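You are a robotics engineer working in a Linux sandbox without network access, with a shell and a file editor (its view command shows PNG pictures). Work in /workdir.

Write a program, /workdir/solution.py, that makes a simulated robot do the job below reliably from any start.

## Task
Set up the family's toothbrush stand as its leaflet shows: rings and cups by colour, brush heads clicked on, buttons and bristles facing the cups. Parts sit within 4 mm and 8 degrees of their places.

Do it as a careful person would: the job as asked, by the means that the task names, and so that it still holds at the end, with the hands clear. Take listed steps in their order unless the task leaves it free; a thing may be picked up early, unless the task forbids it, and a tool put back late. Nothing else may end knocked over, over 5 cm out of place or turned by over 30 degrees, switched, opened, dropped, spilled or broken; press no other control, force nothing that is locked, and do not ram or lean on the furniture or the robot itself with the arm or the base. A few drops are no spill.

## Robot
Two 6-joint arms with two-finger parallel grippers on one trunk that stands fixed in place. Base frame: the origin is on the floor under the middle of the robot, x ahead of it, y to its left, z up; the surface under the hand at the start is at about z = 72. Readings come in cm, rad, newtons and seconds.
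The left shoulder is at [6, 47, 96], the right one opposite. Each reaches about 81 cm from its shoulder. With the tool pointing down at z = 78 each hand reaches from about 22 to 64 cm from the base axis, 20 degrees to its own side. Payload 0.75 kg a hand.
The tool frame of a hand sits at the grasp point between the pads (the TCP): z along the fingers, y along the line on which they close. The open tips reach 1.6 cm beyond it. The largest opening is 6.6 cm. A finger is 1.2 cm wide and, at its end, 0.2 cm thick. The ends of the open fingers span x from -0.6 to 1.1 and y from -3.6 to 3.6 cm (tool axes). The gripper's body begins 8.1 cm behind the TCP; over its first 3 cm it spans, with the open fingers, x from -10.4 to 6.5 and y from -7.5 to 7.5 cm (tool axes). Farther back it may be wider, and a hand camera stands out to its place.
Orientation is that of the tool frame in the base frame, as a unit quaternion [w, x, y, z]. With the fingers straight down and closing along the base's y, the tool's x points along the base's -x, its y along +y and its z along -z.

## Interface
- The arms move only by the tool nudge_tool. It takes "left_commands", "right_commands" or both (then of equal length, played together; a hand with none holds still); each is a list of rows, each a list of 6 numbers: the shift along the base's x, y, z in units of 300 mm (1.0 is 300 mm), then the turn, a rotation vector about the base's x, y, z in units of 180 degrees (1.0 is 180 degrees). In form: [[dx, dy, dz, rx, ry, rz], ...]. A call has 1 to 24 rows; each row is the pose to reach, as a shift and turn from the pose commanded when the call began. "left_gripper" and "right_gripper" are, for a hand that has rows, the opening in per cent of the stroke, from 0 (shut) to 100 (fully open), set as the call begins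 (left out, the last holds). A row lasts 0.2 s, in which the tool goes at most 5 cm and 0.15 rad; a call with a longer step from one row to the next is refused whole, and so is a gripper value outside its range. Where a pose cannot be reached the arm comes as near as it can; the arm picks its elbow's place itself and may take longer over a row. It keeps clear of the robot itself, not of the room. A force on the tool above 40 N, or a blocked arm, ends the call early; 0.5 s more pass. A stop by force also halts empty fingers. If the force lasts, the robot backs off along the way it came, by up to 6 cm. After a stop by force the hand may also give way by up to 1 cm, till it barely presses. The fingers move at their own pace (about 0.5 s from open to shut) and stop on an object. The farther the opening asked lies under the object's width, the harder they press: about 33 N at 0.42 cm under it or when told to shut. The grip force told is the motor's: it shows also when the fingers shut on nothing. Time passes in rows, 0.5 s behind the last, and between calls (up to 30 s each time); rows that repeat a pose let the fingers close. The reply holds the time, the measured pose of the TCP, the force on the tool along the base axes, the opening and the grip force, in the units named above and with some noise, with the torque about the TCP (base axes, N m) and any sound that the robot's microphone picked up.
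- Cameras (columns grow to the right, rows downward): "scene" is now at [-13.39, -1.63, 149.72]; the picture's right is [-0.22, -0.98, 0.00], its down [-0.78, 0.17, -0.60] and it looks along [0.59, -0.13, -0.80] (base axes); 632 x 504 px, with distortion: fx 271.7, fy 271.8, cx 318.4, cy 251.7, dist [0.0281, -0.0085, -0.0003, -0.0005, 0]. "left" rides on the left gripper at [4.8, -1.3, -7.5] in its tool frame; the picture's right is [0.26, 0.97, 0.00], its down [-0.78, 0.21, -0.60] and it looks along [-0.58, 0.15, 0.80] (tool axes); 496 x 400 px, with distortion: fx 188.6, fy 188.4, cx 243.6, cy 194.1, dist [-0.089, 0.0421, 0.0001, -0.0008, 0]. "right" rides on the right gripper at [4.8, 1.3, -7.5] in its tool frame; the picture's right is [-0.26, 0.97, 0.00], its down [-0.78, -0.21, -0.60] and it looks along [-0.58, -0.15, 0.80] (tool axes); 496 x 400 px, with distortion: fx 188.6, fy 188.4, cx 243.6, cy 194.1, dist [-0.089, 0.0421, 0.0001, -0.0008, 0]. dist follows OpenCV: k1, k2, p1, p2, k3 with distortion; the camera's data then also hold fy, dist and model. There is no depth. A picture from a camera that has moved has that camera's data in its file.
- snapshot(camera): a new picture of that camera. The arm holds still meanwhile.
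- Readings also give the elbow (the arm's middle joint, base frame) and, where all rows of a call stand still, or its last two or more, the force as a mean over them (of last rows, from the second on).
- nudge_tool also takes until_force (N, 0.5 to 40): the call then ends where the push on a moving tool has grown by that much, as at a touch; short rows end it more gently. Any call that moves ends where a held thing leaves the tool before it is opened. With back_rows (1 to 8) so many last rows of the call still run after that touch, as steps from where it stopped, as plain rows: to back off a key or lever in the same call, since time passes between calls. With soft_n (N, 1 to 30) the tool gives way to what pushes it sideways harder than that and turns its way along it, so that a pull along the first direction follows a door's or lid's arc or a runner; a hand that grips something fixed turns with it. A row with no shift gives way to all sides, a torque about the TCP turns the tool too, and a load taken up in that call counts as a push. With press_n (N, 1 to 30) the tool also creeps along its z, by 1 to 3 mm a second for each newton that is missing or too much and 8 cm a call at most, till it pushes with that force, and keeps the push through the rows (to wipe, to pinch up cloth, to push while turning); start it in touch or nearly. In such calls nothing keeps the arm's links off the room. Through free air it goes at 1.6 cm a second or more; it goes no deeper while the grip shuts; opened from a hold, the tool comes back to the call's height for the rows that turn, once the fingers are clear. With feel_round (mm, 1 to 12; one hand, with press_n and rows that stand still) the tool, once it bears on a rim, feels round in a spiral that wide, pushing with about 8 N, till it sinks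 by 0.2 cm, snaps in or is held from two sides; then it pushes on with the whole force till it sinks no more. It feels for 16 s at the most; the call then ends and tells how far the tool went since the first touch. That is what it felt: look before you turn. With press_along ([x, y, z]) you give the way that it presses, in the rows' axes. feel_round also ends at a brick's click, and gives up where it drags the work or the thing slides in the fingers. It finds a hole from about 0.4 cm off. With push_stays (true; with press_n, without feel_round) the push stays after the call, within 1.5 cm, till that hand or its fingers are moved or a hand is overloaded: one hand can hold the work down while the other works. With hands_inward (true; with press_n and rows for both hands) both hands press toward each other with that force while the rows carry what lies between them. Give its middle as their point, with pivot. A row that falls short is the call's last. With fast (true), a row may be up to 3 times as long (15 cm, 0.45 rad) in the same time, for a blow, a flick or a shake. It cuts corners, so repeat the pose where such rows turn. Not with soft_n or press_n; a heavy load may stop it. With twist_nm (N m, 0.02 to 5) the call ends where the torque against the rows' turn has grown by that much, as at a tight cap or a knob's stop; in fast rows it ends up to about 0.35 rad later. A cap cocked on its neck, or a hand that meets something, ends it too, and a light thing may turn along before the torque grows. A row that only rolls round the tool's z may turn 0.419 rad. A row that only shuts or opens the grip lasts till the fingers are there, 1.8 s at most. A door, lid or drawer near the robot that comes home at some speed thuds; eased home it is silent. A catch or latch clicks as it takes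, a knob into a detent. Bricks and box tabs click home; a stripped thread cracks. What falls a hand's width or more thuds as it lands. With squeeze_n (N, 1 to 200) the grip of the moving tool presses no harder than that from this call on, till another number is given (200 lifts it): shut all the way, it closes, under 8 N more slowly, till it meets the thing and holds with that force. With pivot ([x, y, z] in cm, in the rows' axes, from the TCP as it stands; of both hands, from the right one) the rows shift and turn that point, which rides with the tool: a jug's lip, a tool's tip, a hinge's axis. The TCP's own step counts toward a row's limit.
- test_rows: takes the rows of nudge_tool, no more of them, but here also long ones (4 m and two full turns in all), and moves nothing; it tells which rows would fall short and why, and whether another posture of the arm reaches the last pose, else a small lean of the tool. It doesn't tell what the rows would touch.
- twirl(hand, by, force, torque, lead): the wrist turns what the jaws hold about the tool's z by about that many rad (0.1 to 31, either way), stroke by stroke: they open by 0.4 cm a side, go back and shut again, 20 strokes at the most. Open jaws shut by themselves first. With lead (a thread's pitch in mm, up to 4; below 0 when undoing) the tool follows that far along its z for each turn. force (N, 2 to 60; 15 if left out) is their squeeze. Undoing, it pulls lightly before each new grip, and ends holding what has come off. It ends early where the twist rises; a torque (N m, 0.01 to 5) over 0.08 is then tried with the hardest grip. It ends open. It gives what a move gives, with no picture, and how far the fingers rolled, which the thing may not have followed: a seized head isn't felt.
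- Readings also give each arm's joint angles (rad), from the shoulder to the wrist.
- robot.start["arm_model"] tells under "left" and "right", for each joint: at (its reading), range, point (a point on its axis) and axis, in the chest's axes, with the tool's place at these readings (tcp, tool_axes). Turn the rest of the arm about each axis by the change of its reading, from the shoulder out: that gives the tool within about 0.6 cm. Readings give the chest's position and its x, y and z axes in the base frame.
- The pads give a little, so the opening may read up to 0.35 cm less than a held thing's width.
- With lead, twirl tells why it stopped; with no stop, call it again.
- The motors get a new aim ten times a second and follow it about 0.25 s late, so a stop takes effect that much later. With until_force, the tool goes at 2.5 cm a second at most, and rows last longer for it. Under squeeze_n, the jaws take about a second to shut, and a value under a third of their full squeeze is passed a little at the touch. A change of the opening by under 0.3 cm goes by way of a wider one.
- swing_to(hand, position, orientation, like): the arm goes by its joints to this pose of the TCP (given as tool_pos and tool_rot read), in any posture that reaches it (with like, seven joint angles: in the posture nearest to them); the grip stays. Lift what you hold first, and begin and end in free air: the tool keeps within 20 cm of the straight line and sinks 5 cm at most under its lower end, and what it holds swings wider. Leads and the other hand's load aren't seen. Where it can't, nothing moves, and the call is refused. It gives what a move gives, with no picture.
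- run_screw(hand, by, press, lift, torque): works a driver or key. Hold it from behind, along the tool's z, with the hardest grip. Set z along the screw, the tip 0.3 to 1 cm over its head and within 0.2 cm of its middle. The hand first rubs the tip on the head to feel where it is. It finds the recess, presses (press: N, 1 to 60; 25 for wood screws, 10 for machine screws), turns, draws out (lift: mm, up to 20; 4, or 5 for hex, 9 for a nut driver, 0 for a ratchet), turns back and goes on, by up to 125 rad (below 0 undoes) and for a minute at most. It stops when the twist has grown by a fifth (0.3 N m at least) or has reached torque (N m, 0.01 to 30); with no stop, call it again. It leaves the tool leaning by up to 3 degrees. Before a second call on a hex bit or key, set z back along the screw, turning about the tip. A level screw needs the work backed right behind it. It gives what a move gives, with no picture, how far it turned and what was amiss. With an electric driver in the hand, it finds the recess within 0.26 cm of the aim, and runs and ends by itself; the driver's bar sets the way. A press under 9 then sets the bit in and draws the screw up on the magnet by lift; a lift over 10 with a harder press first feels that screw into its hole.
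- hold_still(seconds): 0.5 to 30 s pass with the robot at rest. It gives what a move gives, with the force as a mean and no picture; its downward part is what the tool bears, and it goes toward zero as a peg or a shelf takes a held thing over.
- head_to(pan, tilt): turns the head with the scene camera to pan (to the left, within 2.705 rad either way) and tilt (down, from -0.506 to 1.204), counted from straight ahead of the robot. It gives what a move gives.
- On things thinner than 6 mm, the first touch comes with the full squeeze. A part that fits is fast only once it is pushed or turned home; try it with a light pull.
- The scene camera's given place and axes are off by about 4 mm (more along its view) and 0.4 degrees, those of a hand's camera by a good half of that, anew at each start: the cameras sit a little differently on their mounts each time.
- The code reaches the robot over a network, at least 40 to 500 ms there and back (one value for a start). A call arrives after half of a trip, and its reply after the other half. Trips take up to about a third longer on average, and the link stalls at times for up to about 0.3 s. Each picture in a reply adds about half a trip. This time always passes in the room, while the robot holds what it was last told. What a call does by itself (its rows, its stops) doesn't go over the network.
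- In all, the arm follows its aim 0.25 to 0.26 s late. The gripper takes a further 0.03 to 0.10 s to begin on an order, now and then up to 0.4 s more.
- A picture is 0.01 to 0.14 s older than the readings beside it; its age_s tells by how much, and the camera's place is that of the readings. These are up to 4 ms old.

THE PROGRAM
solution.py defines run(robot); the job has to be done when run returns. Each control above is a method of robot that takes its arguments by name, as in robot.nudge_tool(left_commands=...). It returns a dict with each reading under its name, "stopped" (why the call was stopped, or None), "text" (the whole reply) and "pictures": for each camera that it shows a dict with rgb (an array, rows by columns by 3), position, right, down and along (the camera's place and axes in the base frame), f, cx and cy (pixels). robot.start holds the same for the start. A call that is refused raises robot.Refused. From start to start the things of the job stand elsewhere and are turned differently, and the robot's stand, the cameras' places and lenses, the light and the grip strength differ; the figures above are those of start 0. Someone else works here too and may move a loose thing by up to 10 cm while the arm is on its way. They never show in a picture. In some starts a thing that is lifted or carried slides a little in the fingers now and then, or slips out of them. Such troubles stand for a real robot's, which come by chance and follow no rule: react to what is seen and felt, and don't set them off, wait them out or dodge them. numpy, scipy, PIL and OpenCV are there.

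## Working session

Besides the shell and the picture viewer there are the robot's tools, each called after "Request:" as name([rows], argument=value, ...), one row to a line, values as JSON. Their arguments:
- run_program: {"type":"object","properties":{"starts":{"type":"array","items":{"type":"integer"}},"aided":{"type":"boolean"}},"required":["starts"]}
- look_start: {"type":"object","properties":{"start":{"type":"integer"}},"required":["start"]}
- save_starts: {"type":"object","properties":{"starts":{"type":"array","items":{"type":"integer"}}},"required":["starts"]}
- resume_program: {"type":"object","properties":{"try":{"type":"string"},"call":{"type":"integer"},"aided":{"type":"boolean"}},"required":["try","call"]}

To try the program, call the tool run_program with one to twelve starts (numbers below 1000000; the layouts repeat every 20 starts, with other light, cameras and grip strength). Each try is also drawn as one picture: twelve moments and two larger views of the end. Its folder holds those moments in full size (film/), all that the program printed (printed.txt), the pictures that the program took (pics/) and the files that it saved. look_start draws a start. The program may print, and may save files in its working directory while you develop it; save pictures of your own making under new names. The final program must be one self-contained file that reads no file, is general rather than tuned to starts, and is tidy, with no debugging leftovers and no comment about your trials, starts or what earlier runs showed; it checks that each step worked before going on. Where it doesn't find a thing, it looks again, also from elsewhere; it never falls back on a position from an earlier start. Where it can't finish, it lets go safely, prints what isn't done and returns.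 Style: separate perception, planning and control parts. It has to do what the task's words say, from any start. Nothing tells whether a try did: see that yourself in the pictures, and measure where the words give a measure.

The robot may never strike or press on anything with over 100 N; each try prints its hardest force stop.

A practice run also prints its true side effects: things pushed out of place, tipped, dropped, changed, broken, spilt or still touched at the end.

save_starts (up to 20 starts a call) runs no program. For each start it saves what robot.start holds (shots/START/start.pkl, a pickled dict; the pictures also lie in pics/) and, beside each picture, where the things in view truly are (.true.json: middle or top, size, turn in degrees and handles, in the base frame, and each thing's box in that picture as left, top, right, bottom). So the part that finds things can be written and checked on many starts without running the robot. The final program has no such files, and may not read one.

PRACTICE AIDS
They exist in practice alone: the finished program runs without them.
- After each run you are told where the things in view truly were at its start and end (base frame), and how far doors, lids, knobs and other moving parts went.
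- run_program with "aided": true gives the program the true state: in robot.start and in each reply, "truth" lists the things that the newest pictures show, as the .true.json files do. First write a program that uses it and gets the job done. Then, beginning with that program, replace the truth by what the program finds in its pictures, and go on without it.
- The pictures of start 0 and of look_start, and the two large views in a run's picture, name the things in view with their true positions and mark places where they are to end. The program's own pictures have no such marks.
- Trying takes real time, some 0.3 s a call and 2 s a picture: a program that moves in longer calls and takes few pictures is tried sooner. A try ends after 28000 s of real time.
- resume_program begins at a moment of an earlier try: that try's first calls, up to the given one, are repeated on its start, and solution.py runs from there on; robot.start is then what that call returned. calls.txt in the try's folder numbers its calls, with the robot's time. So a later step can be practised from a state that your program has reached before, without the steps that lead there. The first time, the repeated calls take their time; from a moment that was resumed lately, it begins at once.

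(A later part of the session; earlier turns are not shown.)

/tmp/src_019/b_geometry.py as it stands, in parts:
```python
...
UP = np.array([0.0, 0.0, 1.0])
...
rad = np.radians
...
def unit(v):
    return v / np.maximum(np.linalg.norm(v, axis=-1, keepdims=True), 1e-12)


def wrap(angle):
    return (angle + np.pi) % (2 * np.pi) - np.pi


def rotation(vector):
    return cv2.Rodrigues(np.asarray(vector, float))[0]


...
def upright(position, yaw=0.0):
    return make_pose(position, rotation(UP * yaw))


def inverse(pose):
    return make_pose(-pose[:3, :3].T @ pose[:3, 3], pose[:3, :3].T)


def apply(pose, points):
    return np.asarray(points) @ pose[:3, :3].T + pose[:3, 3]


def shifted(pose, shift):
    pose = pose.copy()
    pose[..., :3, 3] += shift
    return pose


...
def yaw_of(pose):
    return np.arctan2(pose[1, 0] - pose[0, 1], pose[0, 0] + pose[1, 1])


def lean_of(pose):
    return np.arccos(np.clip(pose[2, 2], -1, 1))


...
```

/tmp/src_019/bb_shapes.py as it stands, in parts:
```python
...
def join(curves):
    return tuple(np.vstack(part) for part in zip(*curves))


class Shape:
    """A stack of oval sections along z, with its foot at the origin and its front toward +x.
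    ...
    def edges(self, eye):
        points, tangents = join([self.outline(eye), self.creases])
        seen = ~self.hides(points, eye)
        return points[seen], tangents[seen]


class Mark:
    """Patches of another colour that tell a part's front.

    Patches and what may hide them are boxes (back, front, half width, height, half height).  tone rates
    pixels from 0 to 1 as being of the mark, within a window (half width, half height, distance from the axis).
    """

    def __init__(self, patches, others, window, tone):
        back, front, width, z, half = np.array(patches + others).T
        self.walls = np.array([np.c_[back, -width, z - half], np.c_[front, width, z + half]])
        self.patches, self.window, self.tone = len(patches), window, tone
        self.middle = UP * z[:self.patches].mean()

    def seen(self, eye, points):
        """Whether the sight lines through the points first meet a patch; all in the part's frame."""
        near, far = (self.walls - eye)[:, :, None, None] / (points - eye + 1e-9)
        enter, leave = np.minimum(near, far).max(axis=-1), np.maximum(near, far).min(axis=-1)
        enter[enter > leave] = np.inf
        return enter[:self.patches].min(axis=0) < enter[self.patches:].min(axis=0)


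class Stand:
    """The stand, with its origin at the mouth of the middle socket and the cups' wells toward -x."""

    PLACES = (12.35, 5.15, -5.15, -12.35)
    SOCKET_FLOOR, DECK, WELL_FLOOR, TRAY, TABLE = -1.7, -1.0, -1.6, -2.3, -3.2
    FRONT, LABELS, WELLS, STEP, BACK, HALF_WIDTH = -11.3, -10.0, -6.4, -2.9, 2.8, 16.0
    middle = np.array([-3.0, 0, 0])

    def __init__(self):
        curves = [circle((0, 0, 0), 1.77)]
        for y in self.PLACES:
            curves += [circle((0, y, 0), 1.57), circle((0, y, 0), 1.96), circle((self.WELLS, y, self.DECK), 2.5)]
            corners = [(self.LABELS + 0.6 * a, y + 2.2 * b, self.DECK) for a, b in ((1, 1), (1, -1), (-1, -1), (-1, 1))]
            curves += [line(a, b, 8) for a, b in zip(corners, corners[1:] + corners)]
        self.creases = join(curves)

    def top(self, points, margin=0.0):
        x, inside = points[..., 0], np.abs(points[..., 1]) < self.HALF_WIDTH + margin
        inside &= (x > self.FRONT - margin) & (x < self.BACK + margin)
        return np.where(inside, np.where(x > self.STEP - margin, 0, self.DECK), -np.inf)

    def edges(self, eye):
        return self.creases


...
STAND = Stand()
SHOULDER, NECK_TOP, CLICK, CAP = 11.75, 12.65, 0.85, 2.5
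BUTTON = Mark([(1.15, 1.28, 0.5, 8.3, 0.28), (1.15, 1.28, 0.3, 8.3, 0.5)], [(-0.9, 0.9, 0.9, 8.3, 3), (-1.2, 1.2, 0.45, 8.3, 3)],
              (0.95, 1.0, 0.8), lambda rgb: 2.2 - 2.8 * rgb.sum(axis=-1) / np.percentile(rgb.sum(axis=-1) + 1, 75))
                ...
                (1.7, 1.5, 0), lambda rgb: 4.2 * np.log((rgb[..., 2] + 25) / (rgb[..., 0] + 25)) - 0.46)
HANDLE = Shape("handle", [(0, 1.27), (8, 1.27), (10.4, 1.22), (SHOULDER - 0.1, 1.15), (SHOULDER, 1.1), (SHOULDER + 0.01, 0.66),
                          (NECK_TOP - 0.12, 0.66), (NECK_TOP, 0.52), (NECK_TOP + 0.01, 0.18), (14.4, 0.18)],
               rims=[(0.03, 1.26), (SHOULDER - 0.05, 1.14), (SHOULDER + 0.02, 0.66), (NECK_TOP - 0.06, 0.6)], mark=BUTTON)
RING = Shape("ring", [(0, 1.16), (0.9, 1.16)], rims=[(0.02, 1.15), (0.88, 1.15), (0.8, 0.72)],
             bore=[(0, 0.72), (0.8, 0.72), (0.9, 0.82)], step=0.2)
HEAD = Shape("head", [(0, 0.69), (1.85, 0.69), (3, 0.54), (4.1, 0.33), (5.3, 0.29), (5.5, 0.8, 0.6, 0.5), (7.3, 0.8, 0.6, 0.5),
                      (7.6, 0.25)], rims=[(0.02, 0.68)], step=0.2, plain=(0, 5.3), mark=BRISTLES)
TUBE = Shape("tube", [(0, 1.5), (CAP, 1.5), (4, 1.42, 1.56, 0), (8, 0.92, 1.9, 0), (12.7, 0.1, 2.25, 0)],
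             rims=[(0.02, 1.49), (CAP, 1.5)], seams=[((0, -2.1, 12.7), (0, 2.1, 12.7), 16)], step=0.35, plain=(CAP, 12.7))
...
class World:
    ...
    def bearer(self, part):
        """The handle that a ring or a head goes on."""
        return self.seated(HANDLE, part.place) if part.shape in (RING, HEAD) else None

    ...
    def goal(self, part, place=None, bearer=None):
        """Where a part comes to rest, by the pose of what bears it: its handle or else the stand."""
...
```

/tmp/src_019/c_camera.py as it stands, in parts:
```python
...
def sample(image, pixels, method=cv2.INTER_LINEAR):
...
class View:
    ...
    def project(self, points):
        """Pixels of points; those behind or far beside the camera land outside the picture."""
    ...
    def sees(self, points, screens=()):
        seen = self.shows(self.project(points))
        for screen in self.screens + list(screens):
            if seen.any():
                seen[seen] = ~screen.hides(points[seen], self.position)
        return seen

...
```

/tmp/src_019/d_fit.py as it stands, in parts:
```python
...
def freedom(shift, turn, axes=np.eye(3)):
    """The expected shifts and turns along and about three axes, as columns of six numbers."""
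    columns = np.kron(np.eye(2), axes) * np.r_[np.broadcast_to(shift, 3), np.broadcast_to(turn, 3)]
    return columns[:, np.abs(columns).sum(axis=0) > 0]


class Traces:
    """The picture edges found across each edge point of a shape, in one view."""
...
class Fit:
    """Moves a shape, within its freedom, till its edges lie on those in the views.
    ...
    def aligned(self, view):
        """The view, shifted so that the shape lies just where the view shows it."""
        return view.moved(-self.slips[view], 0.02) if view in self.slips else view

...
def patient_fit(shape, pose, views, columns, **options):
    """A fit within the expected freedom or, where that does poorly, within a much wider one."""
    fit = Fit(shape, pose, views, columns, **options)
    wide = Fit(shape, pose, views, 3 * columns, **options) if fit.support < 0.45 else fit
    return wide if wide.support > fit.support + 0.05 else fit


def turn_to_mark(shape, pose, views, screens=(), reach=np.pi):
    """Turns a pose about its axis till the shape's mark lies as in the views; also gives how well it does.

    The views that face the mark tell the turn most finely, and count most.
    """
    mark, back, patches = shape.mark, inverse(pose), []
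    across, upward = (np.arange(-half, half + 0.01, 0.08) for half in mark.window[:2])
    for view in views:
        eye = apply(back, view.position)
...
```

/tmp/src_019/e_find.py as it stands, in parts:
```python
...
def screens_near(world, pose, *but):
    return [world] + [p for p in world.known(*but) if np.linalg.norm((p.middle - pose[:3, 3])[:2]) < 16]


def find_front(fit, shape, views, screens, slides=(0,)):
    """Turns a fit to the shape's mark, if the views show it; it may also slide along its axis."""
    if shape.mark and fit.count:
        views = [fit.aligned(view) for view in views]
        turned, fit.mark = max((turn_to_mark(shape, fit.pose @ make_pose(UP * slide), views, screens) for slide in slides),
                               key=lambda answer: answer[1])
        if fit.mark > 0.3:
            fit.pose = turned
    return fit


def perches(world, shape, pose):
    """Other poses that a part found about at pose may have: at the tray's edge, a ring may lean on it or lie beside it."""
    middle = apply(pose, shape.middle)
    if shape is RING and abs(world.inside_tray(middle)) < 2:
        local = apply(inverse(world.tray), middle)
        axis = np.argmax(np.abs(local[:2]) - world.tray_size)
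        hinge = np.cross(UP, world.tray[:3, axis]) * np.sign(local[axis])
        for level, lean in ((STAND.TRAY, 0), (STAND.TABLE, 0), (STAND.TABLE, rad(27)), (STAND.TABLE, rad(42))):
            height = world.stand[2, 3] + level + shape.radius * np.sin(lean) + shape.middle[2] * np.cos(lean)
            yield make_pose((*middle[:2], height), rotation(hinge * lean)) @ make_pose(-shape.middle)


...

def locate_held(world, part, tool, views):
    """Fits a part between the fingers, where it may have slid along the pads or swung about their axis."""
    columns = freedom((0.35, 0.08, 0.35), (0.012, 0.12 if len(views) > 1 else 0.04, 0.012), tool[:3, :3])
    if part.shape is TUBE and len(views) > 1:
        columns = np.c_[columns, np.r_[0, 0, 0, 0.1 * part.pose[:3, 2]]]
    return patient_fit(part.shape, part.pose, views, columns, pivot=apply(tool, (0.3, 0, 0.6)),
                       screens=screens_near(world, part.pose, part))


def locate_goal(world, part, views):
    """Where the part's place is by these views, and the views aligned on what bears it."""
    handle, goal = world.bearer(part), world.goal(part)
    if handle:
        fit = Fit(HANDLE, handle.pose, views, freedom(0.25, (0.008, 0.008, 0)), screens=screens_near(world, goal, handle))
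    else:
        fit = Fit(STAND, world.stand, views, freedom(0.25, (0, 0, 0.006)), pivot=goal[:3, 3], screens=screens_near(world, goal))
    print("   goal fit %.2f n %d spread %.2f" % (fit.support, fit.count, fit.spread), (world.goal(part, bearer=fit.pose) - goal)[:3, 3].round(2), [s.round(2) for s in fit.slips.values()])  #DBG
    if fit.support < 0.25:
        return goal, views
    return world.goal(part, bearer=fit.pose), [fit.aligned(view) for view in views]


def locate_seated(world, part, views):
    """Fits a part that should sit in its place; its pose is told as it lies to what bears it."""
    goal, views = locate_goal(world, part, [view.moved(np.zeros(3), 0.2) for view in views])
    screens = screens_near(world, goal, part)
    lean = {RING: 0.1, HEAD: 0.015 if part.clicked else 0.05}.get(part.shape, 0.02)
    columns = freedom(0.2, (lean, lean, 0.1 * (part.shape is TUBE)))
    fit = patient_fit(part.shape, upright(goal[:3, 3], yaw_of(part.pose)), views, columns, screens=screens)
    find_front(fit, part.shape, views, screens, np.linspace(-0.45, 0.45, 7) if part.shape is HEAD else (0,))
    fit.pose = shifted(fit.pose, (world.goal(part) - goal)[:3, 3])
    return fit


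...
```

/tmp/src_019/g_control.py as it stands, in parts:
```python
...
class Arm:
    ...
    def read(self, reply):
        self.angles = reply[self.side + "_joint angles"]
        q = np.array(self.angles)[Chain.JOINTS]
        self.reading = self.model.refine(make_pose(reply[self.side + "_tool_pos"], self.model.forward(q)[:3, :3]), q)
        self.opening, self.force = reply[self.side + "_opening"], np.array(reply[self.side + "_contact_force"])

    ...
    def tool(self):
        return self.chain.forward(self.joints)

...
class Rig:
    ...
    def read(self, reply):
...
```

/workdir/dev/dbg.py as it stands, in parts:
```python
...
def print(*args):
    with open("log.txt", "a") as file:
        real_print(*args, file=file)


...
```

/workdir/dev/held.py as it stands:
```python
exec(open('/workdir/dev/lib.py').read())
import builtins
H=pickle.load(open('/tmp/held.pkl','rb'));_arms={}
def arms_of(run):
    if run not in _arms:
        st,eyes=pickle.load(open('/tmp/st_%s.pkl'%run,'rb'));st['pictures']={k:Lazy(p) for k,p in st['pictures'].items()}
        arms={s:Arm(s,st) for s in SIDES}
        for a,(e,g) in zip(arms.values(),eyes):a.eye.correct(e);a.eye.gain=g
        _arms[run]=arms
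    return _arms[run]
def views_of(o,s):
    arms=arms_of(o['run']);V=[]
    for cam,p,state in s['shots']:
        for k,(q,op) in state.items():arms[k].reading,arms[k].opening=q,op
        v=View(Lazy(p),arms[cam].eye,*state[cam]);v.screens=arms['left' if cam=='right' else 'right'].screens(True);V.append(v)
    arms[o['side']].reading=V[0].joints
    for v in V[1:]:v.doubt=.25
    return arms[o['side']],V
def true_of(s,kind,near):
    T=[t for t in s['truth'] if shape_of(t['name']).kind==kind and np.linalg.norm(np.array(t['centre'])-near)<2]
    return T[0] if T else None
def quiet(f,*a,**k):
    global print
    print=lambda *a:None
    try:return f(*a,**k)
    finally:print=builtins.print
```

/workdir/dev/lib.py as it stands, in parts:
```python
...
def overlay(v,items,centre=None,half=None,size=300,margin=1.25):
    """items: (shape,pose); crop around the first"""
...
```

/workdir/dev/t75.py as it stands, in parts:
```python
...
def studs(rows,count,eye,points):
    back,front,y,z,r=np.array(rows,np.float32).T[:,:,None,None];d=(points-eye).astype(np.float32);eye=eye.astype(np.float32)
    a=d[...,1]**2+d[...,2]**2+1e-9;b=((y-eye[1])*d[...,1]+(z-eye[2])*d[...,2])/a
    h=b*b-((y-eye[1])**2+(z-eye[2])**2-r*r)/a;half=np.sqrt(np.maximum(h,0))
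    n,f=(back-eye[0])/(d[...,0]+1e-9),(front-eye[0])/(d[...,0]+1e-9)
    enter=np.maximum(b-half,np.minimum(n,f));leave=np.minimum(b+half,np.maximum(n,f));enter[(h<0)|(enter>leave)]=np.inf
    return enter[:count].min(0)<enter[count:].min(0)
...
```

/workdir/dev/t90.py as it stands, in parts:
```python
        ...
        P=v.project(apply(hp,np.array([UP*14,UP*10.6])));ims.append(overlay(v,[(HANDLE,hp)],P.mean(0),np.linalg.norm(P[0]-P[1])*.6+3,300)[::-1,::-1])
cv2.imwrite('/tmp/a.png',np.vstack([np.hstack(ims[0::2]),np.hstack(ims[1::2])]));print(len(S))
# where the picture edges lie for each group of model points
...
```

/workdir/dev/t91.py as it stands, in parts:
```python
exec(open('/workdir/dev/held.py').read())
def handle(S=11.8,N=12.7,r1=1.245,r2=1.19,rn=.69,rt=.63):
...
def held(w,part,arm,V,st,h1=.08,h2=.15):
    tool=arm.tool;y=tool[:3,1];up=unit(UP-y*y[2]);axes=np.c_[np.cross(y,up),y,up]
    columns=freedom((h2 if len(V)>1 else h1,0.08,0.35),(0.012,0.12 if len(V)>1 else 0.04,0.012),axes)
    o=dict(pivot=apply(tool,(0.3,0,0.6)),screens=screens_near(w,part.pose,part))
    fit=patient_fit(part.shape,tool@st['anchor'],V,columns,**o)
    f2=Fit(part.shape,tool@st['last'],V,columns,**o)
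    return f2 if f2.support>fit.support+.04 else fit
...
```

```bash
cd /workdir; export OMP_NUM_THREADS=1 OPENBLAS_NUM_THREADS=1; python3 - <<'E'
import re
p='/workdir/src/bb_shapes.py';s=open(p).read()
a=s.index('HANDLE = Shape(');b=s.index('RING = Shape(')
s=s[:a]+'''HANDLE = Shape("handle", [(0, 1.27), (8, 1.27), (10.4, 1.245), (SHOULDER - 0.1, 1.19), (SHOULDER, 1.15), (SHOULDER + 0.01, 0.69),
                          (NECK_TOP - 0.1, 0.69), (NECK_TOP, 0.55), (NECK_TOP + 0.01, 0.18), (14.4, 0.18)],
               rims=[(0.03, 1.26), (SHOULDER - 0.03, 1.19), (SHOULDER + 0.02, 0.69), (NECK_TOP - 0.03, 0.63)], mark=BUTTON)
'''+s[b:]
s=s.replace('SHOULDER, NECK_TOP, CLICK, CAP = 11.75, 12.65, 0.85, 2.5','SHOULDER, NECK_TOP, CLICK, CAP = 11.8, 12.7, 0.9, 2.5')
open(p,'w').write(s)
p='/workdir/src/e_find.py';s=open(p).read()
a=s.index('def locate_held(');b=s.index('def locate_goal(')
s=s[:a]+'''def locate_held(world, part, tool, gripped, views):
    """Fits a part between the fingers, where it may have slid down or swung about their axis since it was gripped."""
    across, both = tool[:3, 1], len(views) > 1
    upward = unit(UP - across * across[2])
    columns = freedom((0.18 if both else 0.08, 0.08, 0.35), (0.012, 0.12 if both else 0.04, 0.012),
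                      np.c_[np.cross(across, upward), across, upward])
    if part.shape is TUBE and both:
        columns = np.c_[columns, np.r_[0, 0, 0, 0.1 * part.pose[:3, 2]]]
    options = dict(pivot=apply(tool, (0.3, 0, 0.6)), screens=screens_near(world, part.pose, part))
    first = patient_fit(part.shape, tool @ gripped, views, columns, **options)
    last = Fit(part.shape, part.pose, views, columns, **options)
    return last if last.support > first.support + 0.04 else first


'''+s[b:]
open(p,'w').write(s)
E
cat > dev/t92.py <<'E'
exec(open('/workdir/dev/held.py').read())
R=[];G={}
for o in H:
    w=o['world'];part=w.parts[o['part']];b=w.bearer(part)
    if part.shape is not HEAD:continue
    for s in [s for s in o['steps'] if s['hover']][:2]:
        arm,V=views_of(o,s);part.pose=arm.tool@o['in_hand']
        M=lambda pose:apply(pose,part.shape.middle+[.2,0,0])
        t=true_of(s,'head',M(part.pose));tb=true_of(s,'handle',b.middle)
        if not(t and tb) or len(V)<2:continue
        hf=Fit(HANDLE,b.pose,V,freedom(0.25,(0.008,0.008,0)),screens=screens_near(w,w.goal(part),b))
        A=[hf.aligned(v) for v in V];fit=locate_held(w,part,arm.tool,o['in_hand'],A)
        y=arm.tool[:3,1];ax=np.array([np.cross(y,UP),y,UP]);e=M(fit.pose)+np.array(tb['centre'])-np.array(t['centre'])-apply(hf.pose,HANDLE.middle)
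        R.append((ax@e*10,A,fit.pose,hf.pose,o['run']+o['name'],np.degrees(lean_of(fit.pose))-t['tilt'],[t.count for t in fit.traces]))
        hp=shifted(fit.pose,-e);v=A[0];eye=apply(inverse(hp),v.position);P,T=HEAD.edges(eye);scr=screens_near(w,hp,part)
        seen=v.sees(apply(hp,P),scr);P=P[seen];tr=Traces(v,HEAD,hp,hp[:3,3],np.kron(np.eye(2),hp[:3,:3])*.12,2.5,scr)
        if tr.count<6:continue
        r=np.hypot(P[:,0],P[:,1]);rim=np.abs(T[seen][:,2])<.01
        radial=(tr.rows[:,:2]*P[:,:2]).sum(1)/r/.12;vert=tr.rows[:,2]/.12
        for i in range(len(P)):
            key='rim' if rim[i] else 'side %.1f'%(P[i,2]//.6*.6)
            G.setdefault(key,[]).append(np.histogram(tr.places[i]/(vert[i] if rim[i] else radial[i]),np.arange(-.255,.26,.03),weights=tr.strength[i])[0])
for key in sorted(G):print('%-9s %4d'%(key,len(G[key])),' '.join('%2.0f'%(x*100) for x in np.mean(G[key],0)))
R.sort(key=lambda r:-abs(r[0][0]));ims=[]
for e,A,p,hp,n,l,c in R[:5]:
    print(n,e.round(1),round(l,1),c)
    for v in A:
        P=v.project(np.array([apply(p,UP*5),apply(hp,UP*11.5)]));ims.append(overlay(v,[(HEAD,p),(HANDLE,hp)],P.mean(0),np.linalg.norm(P[0]-P[1])*.55+3,300)[::-1,::-1])
cv2.imwrite('/tmp/a.png',np.vstack([np.hstack(ims[0::2]),np.hstack(ims[1::2])]))
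E
python3 dev/t92.py
```

```text
rim        668  3  4  2  4  6  4  6  5  5  5  4  3  4  3  2  2  1
side 0.0   193  2  4  6  4  3  6  9  6 13 14  9 10  8  6  5  4  7
side 0.6    58  1  5  3  4  6  4 12 13  8 10 15  5  3  4  5  3  2
side 1.2    29  0  4  0  1  9  3 20 11 18 14  4  6  2  3  0  4  6
side 1.8     3  0  0  0  0  0  0  0  3 31 31  0  0  0  7  0  0  0
side 2.4    16  2  2  0  0 10 10 23 17  0  0  0  6  0  0  0  0  0
side 3.0   124  2  5  8  6 11  8 17 10 12  8 13  9  5  4  2  0  1
side 3.6   149  2  5  7  9  9  8 16 11 16  7  9 11  7  7  1  2  1
side 4.2   351  3  3  6  7 12  7 11 17 12 12  7 10  9  7  8  4  3
side 4.8   171  5  3  7  4 10  9 11 15  7 11  8 11  9  4  9  3  3
11head1 l h1 t35 [ 5.4  1.5 -1.8] 6.7 [40, 42]
2head3 r h-20 t42 [ 5.2 -0.7 -4.1] 9.1 [44, 48]
2head2 r h70 t42 [ 3.1  0.6 -0.6] 0.6 [45, 47]
0head1 l h-30 t35 [-3.  -0.8  1.3] 4.6 [36, 40]
2head2 r h70 t42 [ 2.8  1.  -0.1] 3.2 [45, 46]
```

View /tmp/a.png

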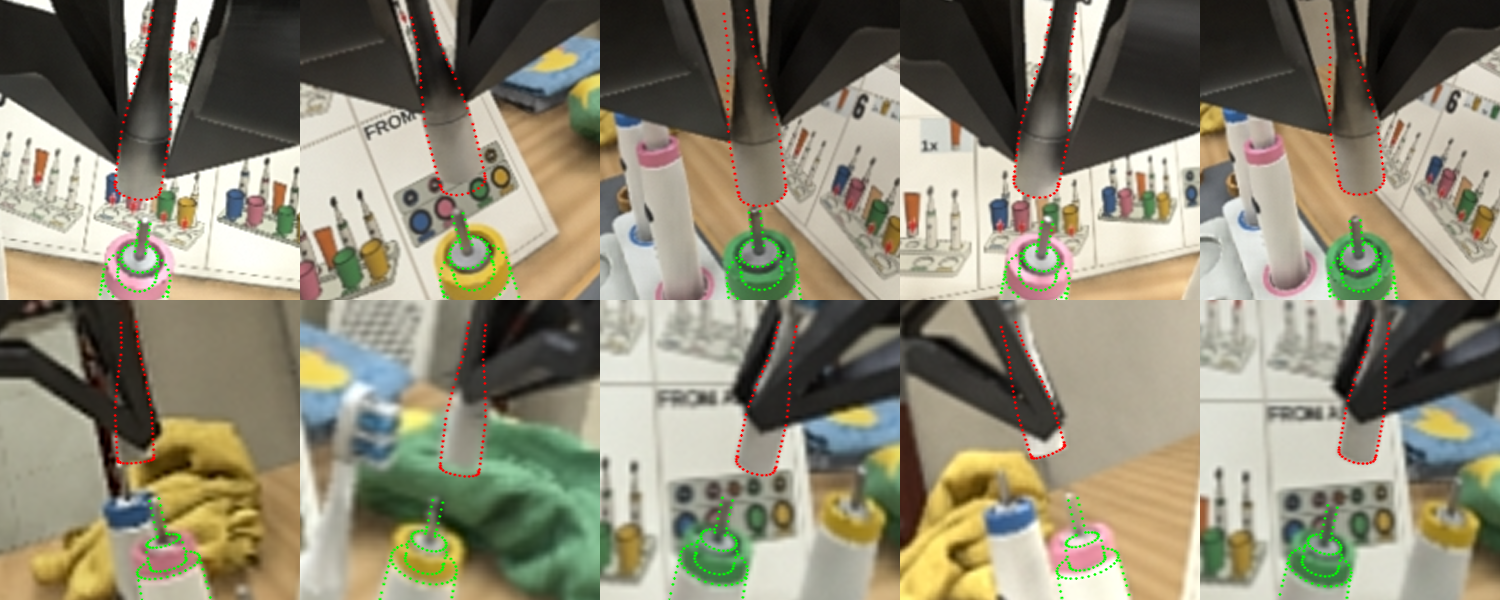

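```bash
cd /workdir; cat dev/t75.py | cut -c1-260; echo ------; cat dev/t77.py | cut -c1-260 | tail -25; echo -----; sed -n 135,160p src/c_camera.py; grep -n "patches.pkl" dev/t7*.py | cut -c1-80
```

```text
exec(open('/workdir/dev/lib.py').read())
import zlib,os
def patches(shape,pose,views,step):
    mark=shape.mark;back=inverse(pose);out=[]
    across,upward=(np.arange(-h,h+.01,step) for h in mark.window[:2])
    for view in views:
        eye=apply(back,view.position);side=unit(np.cross(UP,eye-mark.middle));rise=np.cross(unit(eye-mark.middle),side)
        points=mark.middle+across[:,None]*side+upward[:,None,None]*rise+np.cross(side,UP)*mark.window[2]
        out.append((eye,points,sample(view.rgb*view.eye.gain.astype(np.float32),view.project(apply(pose,points))),np.linalg.norm(eye-mark.middle)/view.focal,step))
    return out
if not os.path.exists('/tmp/patches.pkl'):
    P={'handle':[],'head':[],'held':[]}
    for k in '01':
        for c in pickle.loads(zlib.decompress(open('/tmp/seat%s.pkl'%k,'rb').read())):P[c['shape'].kind].append((c['tag'],patches(c['shape'],c['pose'],c['views'],.06)))
    for c in pickle.load(open('/tmp/hover2.pkl','rb')):
        if not c['tag'].startswith('t5 h1'):P['held'].append((c['tag']+' az%.0f'%c['az'],patches(HEAD,c['pose'],[c['v']],.05)))
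    pickle.dump(P,open('/tmp/patches.pkl','wb'))
P=pickle.load(open('/tmp/patches.pkl','rb'))
def studs(rows,count,eye,points):
    back,front,y,z,r=np.array(rows,np.float32).T[:,:,None,None];d=(points-eye).astype(np.float32);eye=eye.astype(np.float32)
    a=d[...,1]**2+d[...,2]**2+1e-9;b=((y-eye[1])*d[...,1]+(z-eye[2])*d[...,2])/a
    h=b*b-((y-eye[1])**2+(z-eye[2])**2-r*r)/a;half=np.sqrt(np.maximum(h,0))
    n,f=(back-eye[0])/(d[...,0]+1e-9),(front-eye[0])/(d[...,0]+1e-9)
    enter=np.maximum(b-half,np.minimum(n,f));leave=np.minimum(b+half,np.maximum(n,f));enter[(h<0)|(enter>leave)]=np.inf
    return enter[:count].min(0)<enter[count:].min(0)
def measure(pa,seen,tone,slides=(0,),angles=np.arange(-14,15,2),blur=.6):
    M=np.zeros((len(slides),len(angles)));own=np.zeros_like(M)
    for eye,points,rgb,pixel,step in pa:
        t=np.clip(tone(rgb),0,1);w=1/(pixel+.05)**2
        for j,a in enumerate(angles):
            T=rotation(UP*rad(a));paint=cv2.GaussianBlur(seen(eye@T,points@T).astype(np.float32),(0,0),blur*pixel/step)
            for i,s in enumerate(slides):
                p=np.roll(paint,s,0);M[i,j]+=2*w*(p*t).sum();own[i,j]+=w*(p**2+t**2).sum()
    M/=own+1e-9;m=M[M.max(1).argmax()];wt=np.maximum(m-m.max()+.02,0)
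    return angles@wt/wt.sum(),m.max()
def report(name,R):
    R=np.array(R);print(name,'bias %.1f sd %.1f max %.1f merit %.2f min %.2f'%(R[:,0].mean(),R[:,0].std(),np.abs(R[:,0]).max(),R[:,1].mean(),R[:,1].min()),flush=True)
if __name__=='__main__':
    H=P['handle']
    report('old',[measure(p,BUTTON.seen,BUTTON.tone) for _,p in H])
    disc=lambda e,p:studs([(1.15,1.28,0,8.3,.5),(-1.1,1.1,0,8.3,1.2)],1,e,p)
    report('disc',[measure(p,disc,BUTTON.tone) for _,p in H])
    col=lambda rgb:2.2-2.8*rgb.sum(-1)/np.percentile(rgb.sum(-1)+1,80,axis=0)
    R=[measure(p,disc,col) for _,p in H];report('columns',R)
    for run in sorted({t[:2] for t,_ in H}):print(run,np.mean([r[0] for r,(t,_) in zip(R,H) if t[:2]==run]).round(1),end='; ')
    for pl in '0123':print('p'+pl,np.mean([r[0] for r,(t,_) in zip(R,H) if t[-1]==pl]).round(1),end='; ')
    ims=[cv2.resize(np.clip(x[2][::-1,::-1,::-1],0,255).astype(np.uint8),(160,160),interpolation=cv2.INTER_CUBIC) for _,p in H[::8][:16] for x in p]
    for im in ims:im[:,80]=(0,0,255)
    cv2.imwrite('/tmp/o.png',np.vstack([np.hstack(ims[i:i+8]) for i in range(0,len(ims)-7,8)]))
------
__name__='x'
exec(open('/workdir/dev/t76.py').read())
az=np.array([int(t.split('az')[1]) for t,_ in held]);name=('mix','log')[k]
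print(az)
for tip,pitch,r,root in [(1.1,.33,.16,.33),(1.0,.33,.16,.33),(1.05,.3,.15,.33),(1.1,.3,.15,.2),(1.0,.3,.15,.2),(1.1,.3,.13,.33),(1.1,.33,.13,.2),(1.05,.33,.16,.45)]:
    R=np.array([measure(p,model(tip,pitch,r,root),tones[name],range(-7,8)) for _,p in held])
    print(name,tip,pitch,r,root,'slope %.2f'%np.polyfit(az,R[:,0],1)[0],R[:,0].round(0).astype(int),'rms %.1f m %.2f'%(np.sqrt((R[:,0]**2).mean()),R[:,1].mean()),flush=True)
-----
        tints[[0, -1]] = tints[:, [0, -1]] = 0
        return tints

    def tints_at(self, points):
        return sample(self.tints, self.project(points), cv2.INTER_NEAREST)

    @cached_property
    def blocked(self):
        mask = np.zeros(self.rgb.shape[:2], np.uint8)
        if self.eye.chain:
            for corners in Hand.fingers(self.opening):
                wires = [np.linspace(a, b, 8) for a, b in itertools.combinations(corners, 2)]
                local = apply(inverse(self.eye.seat), np.vstack(wires))
                local = local[local[:, 2] > 0.3 * np.linalg.norm(local, axis=1)]
                if len(local) > 2:
                    hull = cv2.convexHull((local[:, :2] / local[:, 2:]).astype(np.float32))[:, 0]
                    rim = np.linspace(hull, np.roll(hull, -1, axis=0), 6, axis=1).reshape(-1, 2)
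                    pixels = self.project(apply(self.pose, np.c_[rim, np.ones(len(rim))]))
                    cv2.fillPoly(mask, [np.rint(pixels).astype(np.int32)], 1)
        return cv2.dilate(mask, np.ones((5, 5))) > 0

    @cached_property
    def gradients(self):
        smooth = cv2.GaussianBlur(self.rgb.astype(np.float32), (0, 0), 0.5)
        return [cv2.Scharr(smooth, cv2.CV_32F, dx, 1 - dx, scale=1 / 32) for dx in (1, 0)]

dev/t75.py:11:if not os.path.exists('/tmp/patches.pkl'):
dev/t75.py:17:    pickle.dump(P,open('/tmp/patches.pkl','wb'))
dev/t75.py:18:P=pickle.load(open('/tmp/patches.pkl','rb'))
```

```bash
cd /workdir; cat dev/t76.py | cut -c1-300 | head -14; grep -n "hover2" dev/t7[1-4].py | cut -c1-60; grep -n -B1 -A6 "blocked" dev/t73.py dev/t74.py | cut -c1-260 | head -30
```

```text
exec(open('/workdir/dev/t75.py').read().split("if __name__")[0])
held=[(t,p) for t,p in P['held'] if abs(int(t.split('az')[1]))<47];far=P['head'][::2];print(len(held),len(far))
def model(tip=1.2,pitch=.33,r=.16,root=.33,short=0,dz=.35):
    blue=[(root,tip,y,6.55+z,r) for z in(-dz,dz) for y in(-pitch,0,pitch)]
    grey=[(root,tip-short,y,6.55,r) for y in(-pitch,0,pitch)]+[(root,tip-short,y,6.55+z,r) for z in(-2*dz,2*dz) for y in(-pitch/2,pitch/2)]+[(-.3,root,0,z,.6) for z in(5.95,6.5,7)]
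    return lambda e,p:studs(blue+grey,6,e,p)
tones={'log':BRISTLES.tone,
 'lin':lambda rgb:(lambda d:(d-3)/(.6*np.percentile(d,95)+1e-3))(rgb[...,2]-rgb[...,0]),
 'lin2':lambda rgb:(lambda d:(d-3)/(.35*np.percentile(d,95)+1e-3))(rgb[...,2]-rgb[...,0]),
 'mix':lambda rgb:(lambda d:1.8*d/max(np.percentile(d,96),.05)-.15)((rgb[...,2]-rgb[...,0])/(rgb[...,0]+100))}
S=range(-6,7,2);k=int(sys.argv[1])
if __name__=='__main__':
  for name in list(tones)[k::2]:
    for mn,m in (('box',BRISTLES.seen),('cyl',model()),('cyl1.1',model(1.1)),('cyl1.3',model(1.3))):
dev/t73.py:17:pickle.dump(C,open('/tmp/hover2.pkl','wb'))
dev/t73.py-8-    goal,V=locate_goal(w,p,V);f=locate_held(w,p,c['tool'],V);p.pose=f.pose;f=locate_held(w,p,c['tool'],V)
dev/t73.py:9:    v=copy.copy(V[0]);v.blocked=np.zeros_like(v.blocked);v.screens=[];v.doubt=.001
dev/t73.py-10-    pose=f.pose@upright((0,0,0),rad(c['yaw']-c['stand'])-wrap(yaw_of(f.pose)-yaw_of(goal)))
dev/t73.py-11-    g=Fit(HEAD,pose,[v],freedom((.02,.08,.02),(.015,.005,.015),c['tool'][:3,:3]),pivot=apply(pose,UP*1.5))
dev/t73.py-12-    c['v']=v;c['pose']=g.pose;c['pose0']=pose;e=apply(inverse(g.pose),v.position);c['az']=np.degrees(np.arctan2(e[1],e[0]))
dev/t73.py-13-    c['views']=None
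dev/t73.py-14-    for k in ('tints','gradients','balanced'):v.__dict__.pop(k,None)
dev/t73.py-15-    r=[max((turn_to_mark(HEAD,P@make_pose(UP*dz),[v],(),.4)+(dz,) for dz in np.linspace(-.3,.3,7)),key=lambda r:r[1]) for P in (pose,g.pose)]
--
dev/t74.py-5-def crop(v,pose,shape):
dev/t74.py:6:    v=copy.copy(v);b=v.blocked
dev/t74.py-7-    for k in ('tints','gradients','balanced'):v.__dict__.pop(k,None)
dev/t74.py-8-    u=v.project(apply(pose,shape.mark.middle));m=np.zeros_like(v.rgb);x,y=map(int,u);s=np.s_[max(y-50,0):y+50,max(x-50,0):x+50];m[s]=v.rgb[s];v.rgb=m
dev/t74.py-9-    return v
dev/t74.py-10-for run in sorted(glob.glob('runs/019_*'))[int(sys.argv[1])::2]:
dev/t74.py-11-    L,arms,hd,w=replay(run);lines=open(run+'/log.txt').read().split('\n');D=pickle.load(open(run+'/dumps.pkl','rb'))
dev/t74.py-12-    calls=sorted({int(l.split()[-1]) for l in lines if l.startswith(('   seat handle','   seat head')) and 'fronts 2' in l})
```

```bash
cd /workdir; export OMP_NUM_THREADS=1 OPENBLAS_NUM_THREADS=1; python3 - <<'E'
p='/workdir/src/bb_shapes.py';s=open(p).read()
a=s.index('class Mark:');b=s.index('class Stand:')
s=s[:a]+'''class Mark:
    """Patches of another colour that tell a part's front.

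    Patches and what may hide them are studs that point forward (back, front, y, z, radius).  tone rates
    pixels from 0 to 1 as being of the mark, within a window (half width, half height, distance from the axis).
    """

    def __init__(self, patches, others, window, tone):
        self.studs = np.array(patches + others, np.float32)
        self.patches, self.window, self.tone = len(patches), window, tone
        self.middle = UP * self.studs[:self.patches, 3].mean()

    def seen(self, eye, points):
        """Whether the sight lines through the points first meet a patch; all in the part's frame."""
        back, front, y, z, radius = (self.studs - np.r_[eye[0], eye, 0]).astype(np.float32).T[..., None, None]
        dx, dy, dz = np.moveaxis(points - eye + 1e-6, -1, 0).astype(np.float32)
        square = dy * dy + dz * dz
        nearest = (y * dy + z * dz) / square
        depth = nearest ** 2 - (y * y + z * z - radius ** 2) / square
        half = np.sqrt(np.maximum(depth, 0))
        enter = np.maximum(nearest - half, np.minimum(back / dx, front / dx))
        enter[(depth < 0) | (enter > np.minimum(nearest + half, np.maximum(back / dx, front / dx)))] = np.inf
        return enter[:self.patches].min(axis=0) < enter[self.patches:].min(axis=0)


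def darkness(rgb):
    light = rgb.sum(axis=-1)
    return 2.2 - 2.8 * light / np.percentile(light + 1, 80, axis=0)


def blueness(rgb):
    blue = (rgb[..., 2] - rgb[..., 0]) / (rgb[..., 0] + 100)
    return 1.8 * blue / max(np.percentile(blue, 96), 0.05) - 0.15


'''+s[b:]
a=s.index('BUTTON = Mark(');b=s.index('HANDLE = Shape(')
s=s[:a]+'''BUTTON = Mark([(1.15, 1.28, 0, 8.3, 0.5)], [(-1.1, 1.1, 0, 8.3, 1.2)], (0.95, 1.0, 0.8), darkness)
BRISTLES = Mark([(0.2, 1.1, y, z, 0.15) for y in (-0.3, 0, 0.3) for z in (6.2, 6.9)],
                [(0.2, 1.1, y, 6.55, 0.15) for y in (-0.3, 0, 0.3)] + [(0.2, 1.1, y, z, 0.15) for y in (-0.15, 0.15) for z in (5.85, 7.25)]
                + [(-0.3, 0.2, 0, z, 0.6) for z in (5.95, 6.5, 7)], (1.7, 1.5, 0), blueness)
'''+s[b:]
open(p,'w').write(s)
p='/workdir/src/d_fit.py';s=open(p).read()
a=s.index('def turn_to_mark(')
s=s[:a]+'''def bearing_of(view, pose):
    """How far to the side of a part's front a camera is."""
    eye = apply(inverse(pose), view.position)
    return np.arctan2(eye[1], eye[0])


def turn_to_mark(shape, pose, views, screens=(), reach=np.pi, slide=0.0):
    """Turns a pose about its axis till the shape's mark lies as in the views; also gives how well it does.

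    The mark may lie up to slide along the axis.  The views that face it tell the turn most finely, and count most.
    """
    mark, patches, slides = shape.mark, [], np.arange(-slide, slide + 0.01, 0.08)
    for view in views:
        eye = apply(inverse(pose), view.position)
        pixel = np.linalg.norm(eye - mark.middle) / view.focal
        step = np.clip(0.65 * pixel, 0.05, 0.1)
        across, upward = (step * np.arange(-int(half / step), int(half / step) + 1) for half in mark.window[:2])
        side = unit(np.cross(UP, eye - mark.middle))
        rise = np.cross(unit(eye - mark.middle), side)
        points = mark.middle + across[:, None] * side + upward[:, None, None] * rise + np.cross(side, UP) * mark.window[2]
        seen = view.sees(apply(pose, points).reshape(-1, 3), screens).reshape(points.shape[:2])
        if seen.mean() > 0.5:
            tone = np.clip(mark.tone(sample(view.balanced, view.project(apply(pose, points)))), 0, 1)
            rolls = np.rint(slides * rise[2] / step).astype(int)
            weights, tones = (np.array([np.roll(x, -k, axis=0) for k in rolls]) for x in (seen * (step / (pixel + 0.05)) ** 2, tone))
            patches.append((eye, points, tones, weights, 0.6 * pixel / step))

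    def merits(angle, shares):
        turn, shared, own = rotation(UP * angle), 0 * slides, 1e-9
        for (eye, points, tones, weights, blur), share in zip(patches, shares):
            paint = cv2.GaussianBlur(mark.seen(eye @ turn, points @ turn).astype(np.float32), (0, 0), blur)
            shared = shared + share * (2 * paint * tones * weights).sum(axis=(1, 2))
            own = own + share * ((paint ** 2 + tones ** 2) * weights).sum(axis=(1, 2))
        return shared / own

    coarse = max(np.arange(-reach, reach + 0.01, rad(10)), key=lambda angle: merits(angle, np.ones(len(patches))).max())
    facing = [np.exp(-(wrap(np.arctan2(eye[1], eye[0]) - coarse) / rad(30)) ** 2) + 0.02 for eye, *_ in patches]
    angles = coarse + rad(np.arange(-16, 17, 2))
    best = max(np.transpose([merits(angle, facing) for angle in angles]), key=np.max)
    weights = np.maximum(best - best.max() + 0.02, 0)
    return pose @ upright((0, 0, 0), angles @ weights / weights.sum()), best.max()
'''
open(p,'w').write(s)
p='/workdir/src/e_find.py';s=open(p).read()
a=s.index('def find_front(');b=s.index('def perches(')
s=s[:a]+'''def find_front(fit, shape, views, screens, **options):
    """Turns a fit to the shape's mark, if the views show it."""
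    if shape.mark and fit.count:
        turned, fit.mark = turn_to_mark(shape, fit.pose, [fit.aligned(view) for view in views], screens, **options)
        if fit.mark > 0.3:
            fit.pose = turned
    return fit


'''+s[b:]
s=s.replace("find_front(fit, part.shape, views, screens, np.linspace(-0.45, 0.45, 7) if part.shape is HEAD else (0,))","find_front(fit, part.shape, views, screens, slide=0.48 if part.shape is HEAD else 0.08)")
open(p,'w').write(s)
E
cat > dev/t93.py <<'E'
exec(open('/workdir/dev/lib.py').read())
import zlib
R={}
for c in pickle.loads(zlib.decompress(open('/tmp/seat%s.pkl'%sys.argv[1],'rb').read())):
    t=time.time();p,m=turn_to_mark(c['shape'],c['pose'],c['views'],slide=.48 if c['shape'] is HEAD else .08)
    R.setdefault(c['shape'].kind,[]).append((np.degrees(yaw_of(inverse(c['pose'])@p)),m,time.time()-t))
for k,r in R.items():r=np.array(r);print(k,len(r),'mean',r.mean(0).round(2),'sd',r.std(0).round(2),'max',np.abs(r[:,0]).max().round(1),'min merit',r[:,1].min().round(2))
E
python3 dev/t93.py 0 & python3 dev/t93.py 1; wait
```

```text
handle 65 mean [-1.14  0.91  0.06] sd [1.   0.06 0.01] max 3.4 min merit 0.63
head 26 mean [-0.54  0.94  0.27] sd [1.55 0.02 0.04] max 4.3 min merit 0.84
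handle 76 mean [-1.18  0.93  0.06] sd [0.95 0.05 0.01] max 2.9 min merit 0.81
head 33 mean [0.71 0.92 0.3 ] sd [1.39 0.03 0.03] max 4.7 min merit 0.79
```

```bash
cd /workdir; export OMP_NUM_THREADS=1 OPENBLAS_NUM_THREADS=1; sed -i 's/BUTTON = Mark(\[(1.15, 1.28, 0, 8.3, 0.5)\]/BUTTON = Mark([(1.15, 1.28, -0.02, 8.3, 0.5)]/' src/bb_shapes.py; cat dev/t30.py | cut -c1-240; cat > dev/t94.py <<'E'
exec(open('/workdir/dev/held.py').read())
R=[]
for o in H:
    w=o['world'];part=w.parts[o['part']]
    if part.shape is not HEAD:continue
    last=o['in_hand'];out=[]
    for s in o['steps'][:5]:
        arm,V=views_of(o,s);part.pose=arm.tool@last;tool=arm.tool
        t=true_of(s,'head',part.middle)
        if not t:continue
        if s['hover']:goal,V=quiet(locate_goal,w,part,V)
        f=locate_held(w,part,tool,o['in_hand'],V);last=inverse(tool)@f.pose
        v=copy.copy(V[0]);v.blocked=np.zeros_like(v.blocked);v.screens=[];v.doubt=.001
        g=Fit(HEAD,f.pose,[v],freedom((.02,.08,.02),(.015,.005,.015),tool[:3,:3]),pivot=apply(f.pose,UP*1.5))
        true=rad(t['yaw']-90)+wrap(yaw_of(w.stand));az=np.degrees(bearing_of(v,upright(f.pose[:3,3],true)))
        if abs(az)>55:break
        p,m=turn_to_mark(HEAD,g.pose,[v],(),rad(20),.32)
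        out.append('%.0f(%.2f)'%(np.degrees(wrap(yaw_of(p)-true)),m));e0=np.degrees(wrap(yaw_of(f.pose)-true))
    if out:R.append((az,'%s %s prior err %.0f : '%(o['run'],o['name'],e0)+' '.join(out)))
for az,l in sorted(R):print('az %.0f'%az,l)
E
python3 dev/t94.py
```

```text
exec(open('/workdir/dev/lib.py').read())
st=pickle.load(open('shots/0/start.pkl','rb'));arms=[Arm(s,st) for s in SIDES]
def true_world(n):
    w=World();T=truth(n);off=np.array([t['centre'] for t in T if 'handle' in t['name']]).mean(0)-[54.75,.875,80.1];off[2]=0
    w.stand=upright(np.array([57.2,.9,75.2])+off);w.tray=w.stand@make_pose((-12.7,0,-2.3));w.tray_size=np.array([16.3,28.4])
    T=T+[dict(name='brush head',centre=np.array([38.4,-9.8,76.7])+off,yaw=-100)]
    for t in T:
        sh=shape_of(t['name']);p=next((p for p in w.parts if p.shape is sh and p.pose is None and (p.colour=='pale' or p.colour in t['name'])),None)
        if p is None:continue
        p.pose=true_pose(t)
        if p.pose[2,3]<71.5:p.pose=shifted(resting(sh,rotation(UP*rad({11:-125,13:-84,14:0}[n]))@rotation([0,np.pi/2,0])),np.r_[t['centre'][:2],72])
        if sh is HANDLE:w.clutter=np.vstack([w.clutter,circle(p.pose[:3,3]+UP*.9,1.7,14)[0]])
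    w.clutter=np.vstack([w.clutter,circle(np.array([33,-24.7,73.8])+off,1.9,14)[0],[[66+.2*z,y,72+z]+off for z in range(22) for y in range(-14,16)]])
    return w
def ang(T):
    z=T[:3,2];return 'h%.0f t%.0f%s'%(np.degrees(np.arctan2(-T[0,1],T[1,1])),np.degrees(np.arccos(-z[2])),'F' if T[2,0]>.05 else '')
if __name__=='__main__':
  for a in arms:
    for sh in SURVEY_SHIFTS:
        bad=[(i,round(float(a.chain.strain(a.stance(*np.array(p)+np.r_[sh,0,0,0]))),1)) for i,p in enumerate(SURVEY) if not a.chain.strain(a.stance(*np.array(p)+np.r_[sh,0,0,0]))<3]
        if bad and a is arms[0] and sys.argv[1]=='0':print(sh,bad)
  for n in map(int,sys.argv[1:]):
    w=true_world(n);out=[];t0=time.time()
    for shape,place in STEPS:
        for leg in range(4):
            P=candidates(w,shape,place);goal=w.goal(P[0],place);tr=plan_step(w,arms,P,goal)
            if not tr:out.append('%s%d NONE'%(shape.kind,place));P[0].pose=goal;P[0].seated=True;w.assign(P[0],place);break
            out.append('%s%d%s%s%.0f'%(shape.kind[:2] if tr.part.shape is shape else '['+str(tr.part)+']',place,tr.arm.side[0],'' if tr.final else '*',tr.cost))
            tr.part.pose=tr.goal
            if tr.part in P:w.assign(tr.part,place)
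            if tr.final:
                tr.part.seated=True
                if shape is not CUP and shape is not RING:
                    c=[min([c for a in arms for c,q in plan_front_view(w,a,w.stack(tr.part),side)],default=99) for side in(-1,1)]
                    ad=[Planner(w,arms,p).direct(p.pose@upright((0,0,0),.1)) for p in w.stack(tr.part) if p.shape is not RING]
                    out[-1]+='(v%.0f,%.0f a%s)'%(*c,','.join('%.0f'%x.cost if x else 'X' for x in ad))
                break
    print(n,'%.0fs'%(time.time()-t0),' '.join(out),flush=True)
az -54 19 head2 l h-60 t42 prior err -2 : -30(0.89) 11(0.83) 7(0.88)
az -34 8 head2 l h-40 t50 prior err -1 : -9(0.92) -13(0.91) -7(0.92)
az -26 2 head3 r h-20 t42 prior err 1 : -4(0.84) -7(0.90) -11(0.65)
az -25 5 head2 r h-10 t42 prior err -7 : -2(0.91) -0(0.89) 0(0.86) -0(0.88)
az -20 0 head1 l h-30 t35 prior err 2 : -5(0.83) -2(0.89) -3(0.83)
az -19 14 head0 l h-30 t15 prior err 1 : -1(0.76) -1(0.90) 2(0.93) 0(0.91)
az -15 11 head2 l h-29 t35 prior err 6 : -4(0.70) -5(0.89) -7(0.86) -6(0.85)
az -15 5 head0 l h-20 t50 prior err -2 : 0(0.90) 2(0.86) 7(0.87)
az -14 2 head1 l h-20 t35 prior err -1 : -6(0.86) -1(0.91) -4(0.87) -0(0.92)
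az -14 4 head0 l h-20 t35 prior err -3 : 2(0.45) 0(0.89) 1(0.90)
az -14 8 head1 l h-20 t42 prior err -2 : -5(0.90) -4(0.90) -0(0.92) 1(0.88)
az -13 14 head1 l h-20 t35 prior err -3 : -1(0.89) -2(0.85) -1(0.85) -1(0.85)
az -13 19 head1 l h-20 t35 prior err -2 : -2(0.90) -2(0.87) -1(0.89) -2(0.87)
az -9 4 head1 l h-30 t35 prior err 11 : -2(0.85) 1(0.88) -1(0.82) 1(0.85) -1(0.80)
az -9 11 head3 l h-9 t50 prior err -8 : -0(0.92)
az 7 11 head1 l h1 t35 prior err -3 : 1(0.95) -1(0.95) -4(0.85) -2(0.89) 0(0.88)
az 20 8 head0 l h10 t42 prior err 2 : 1(0.87) 2(0.93) 2(0.89) 5(0.91) 6(0.89)
az 40 5 head1 r h50 t50 prior err -2 : 1(0.87) -0(0.97) 0(0.95) -0(0.95)
az 45 4 head3 r h60 t25 prior err -5 : 0(0.86) 8(0.86) 3(0.84) 2(0.85)
az 52 4 head2 r h60 t42 prior err 1 : -1(0.89) -8(0.89) -13(0.88) -6(0.89)
```

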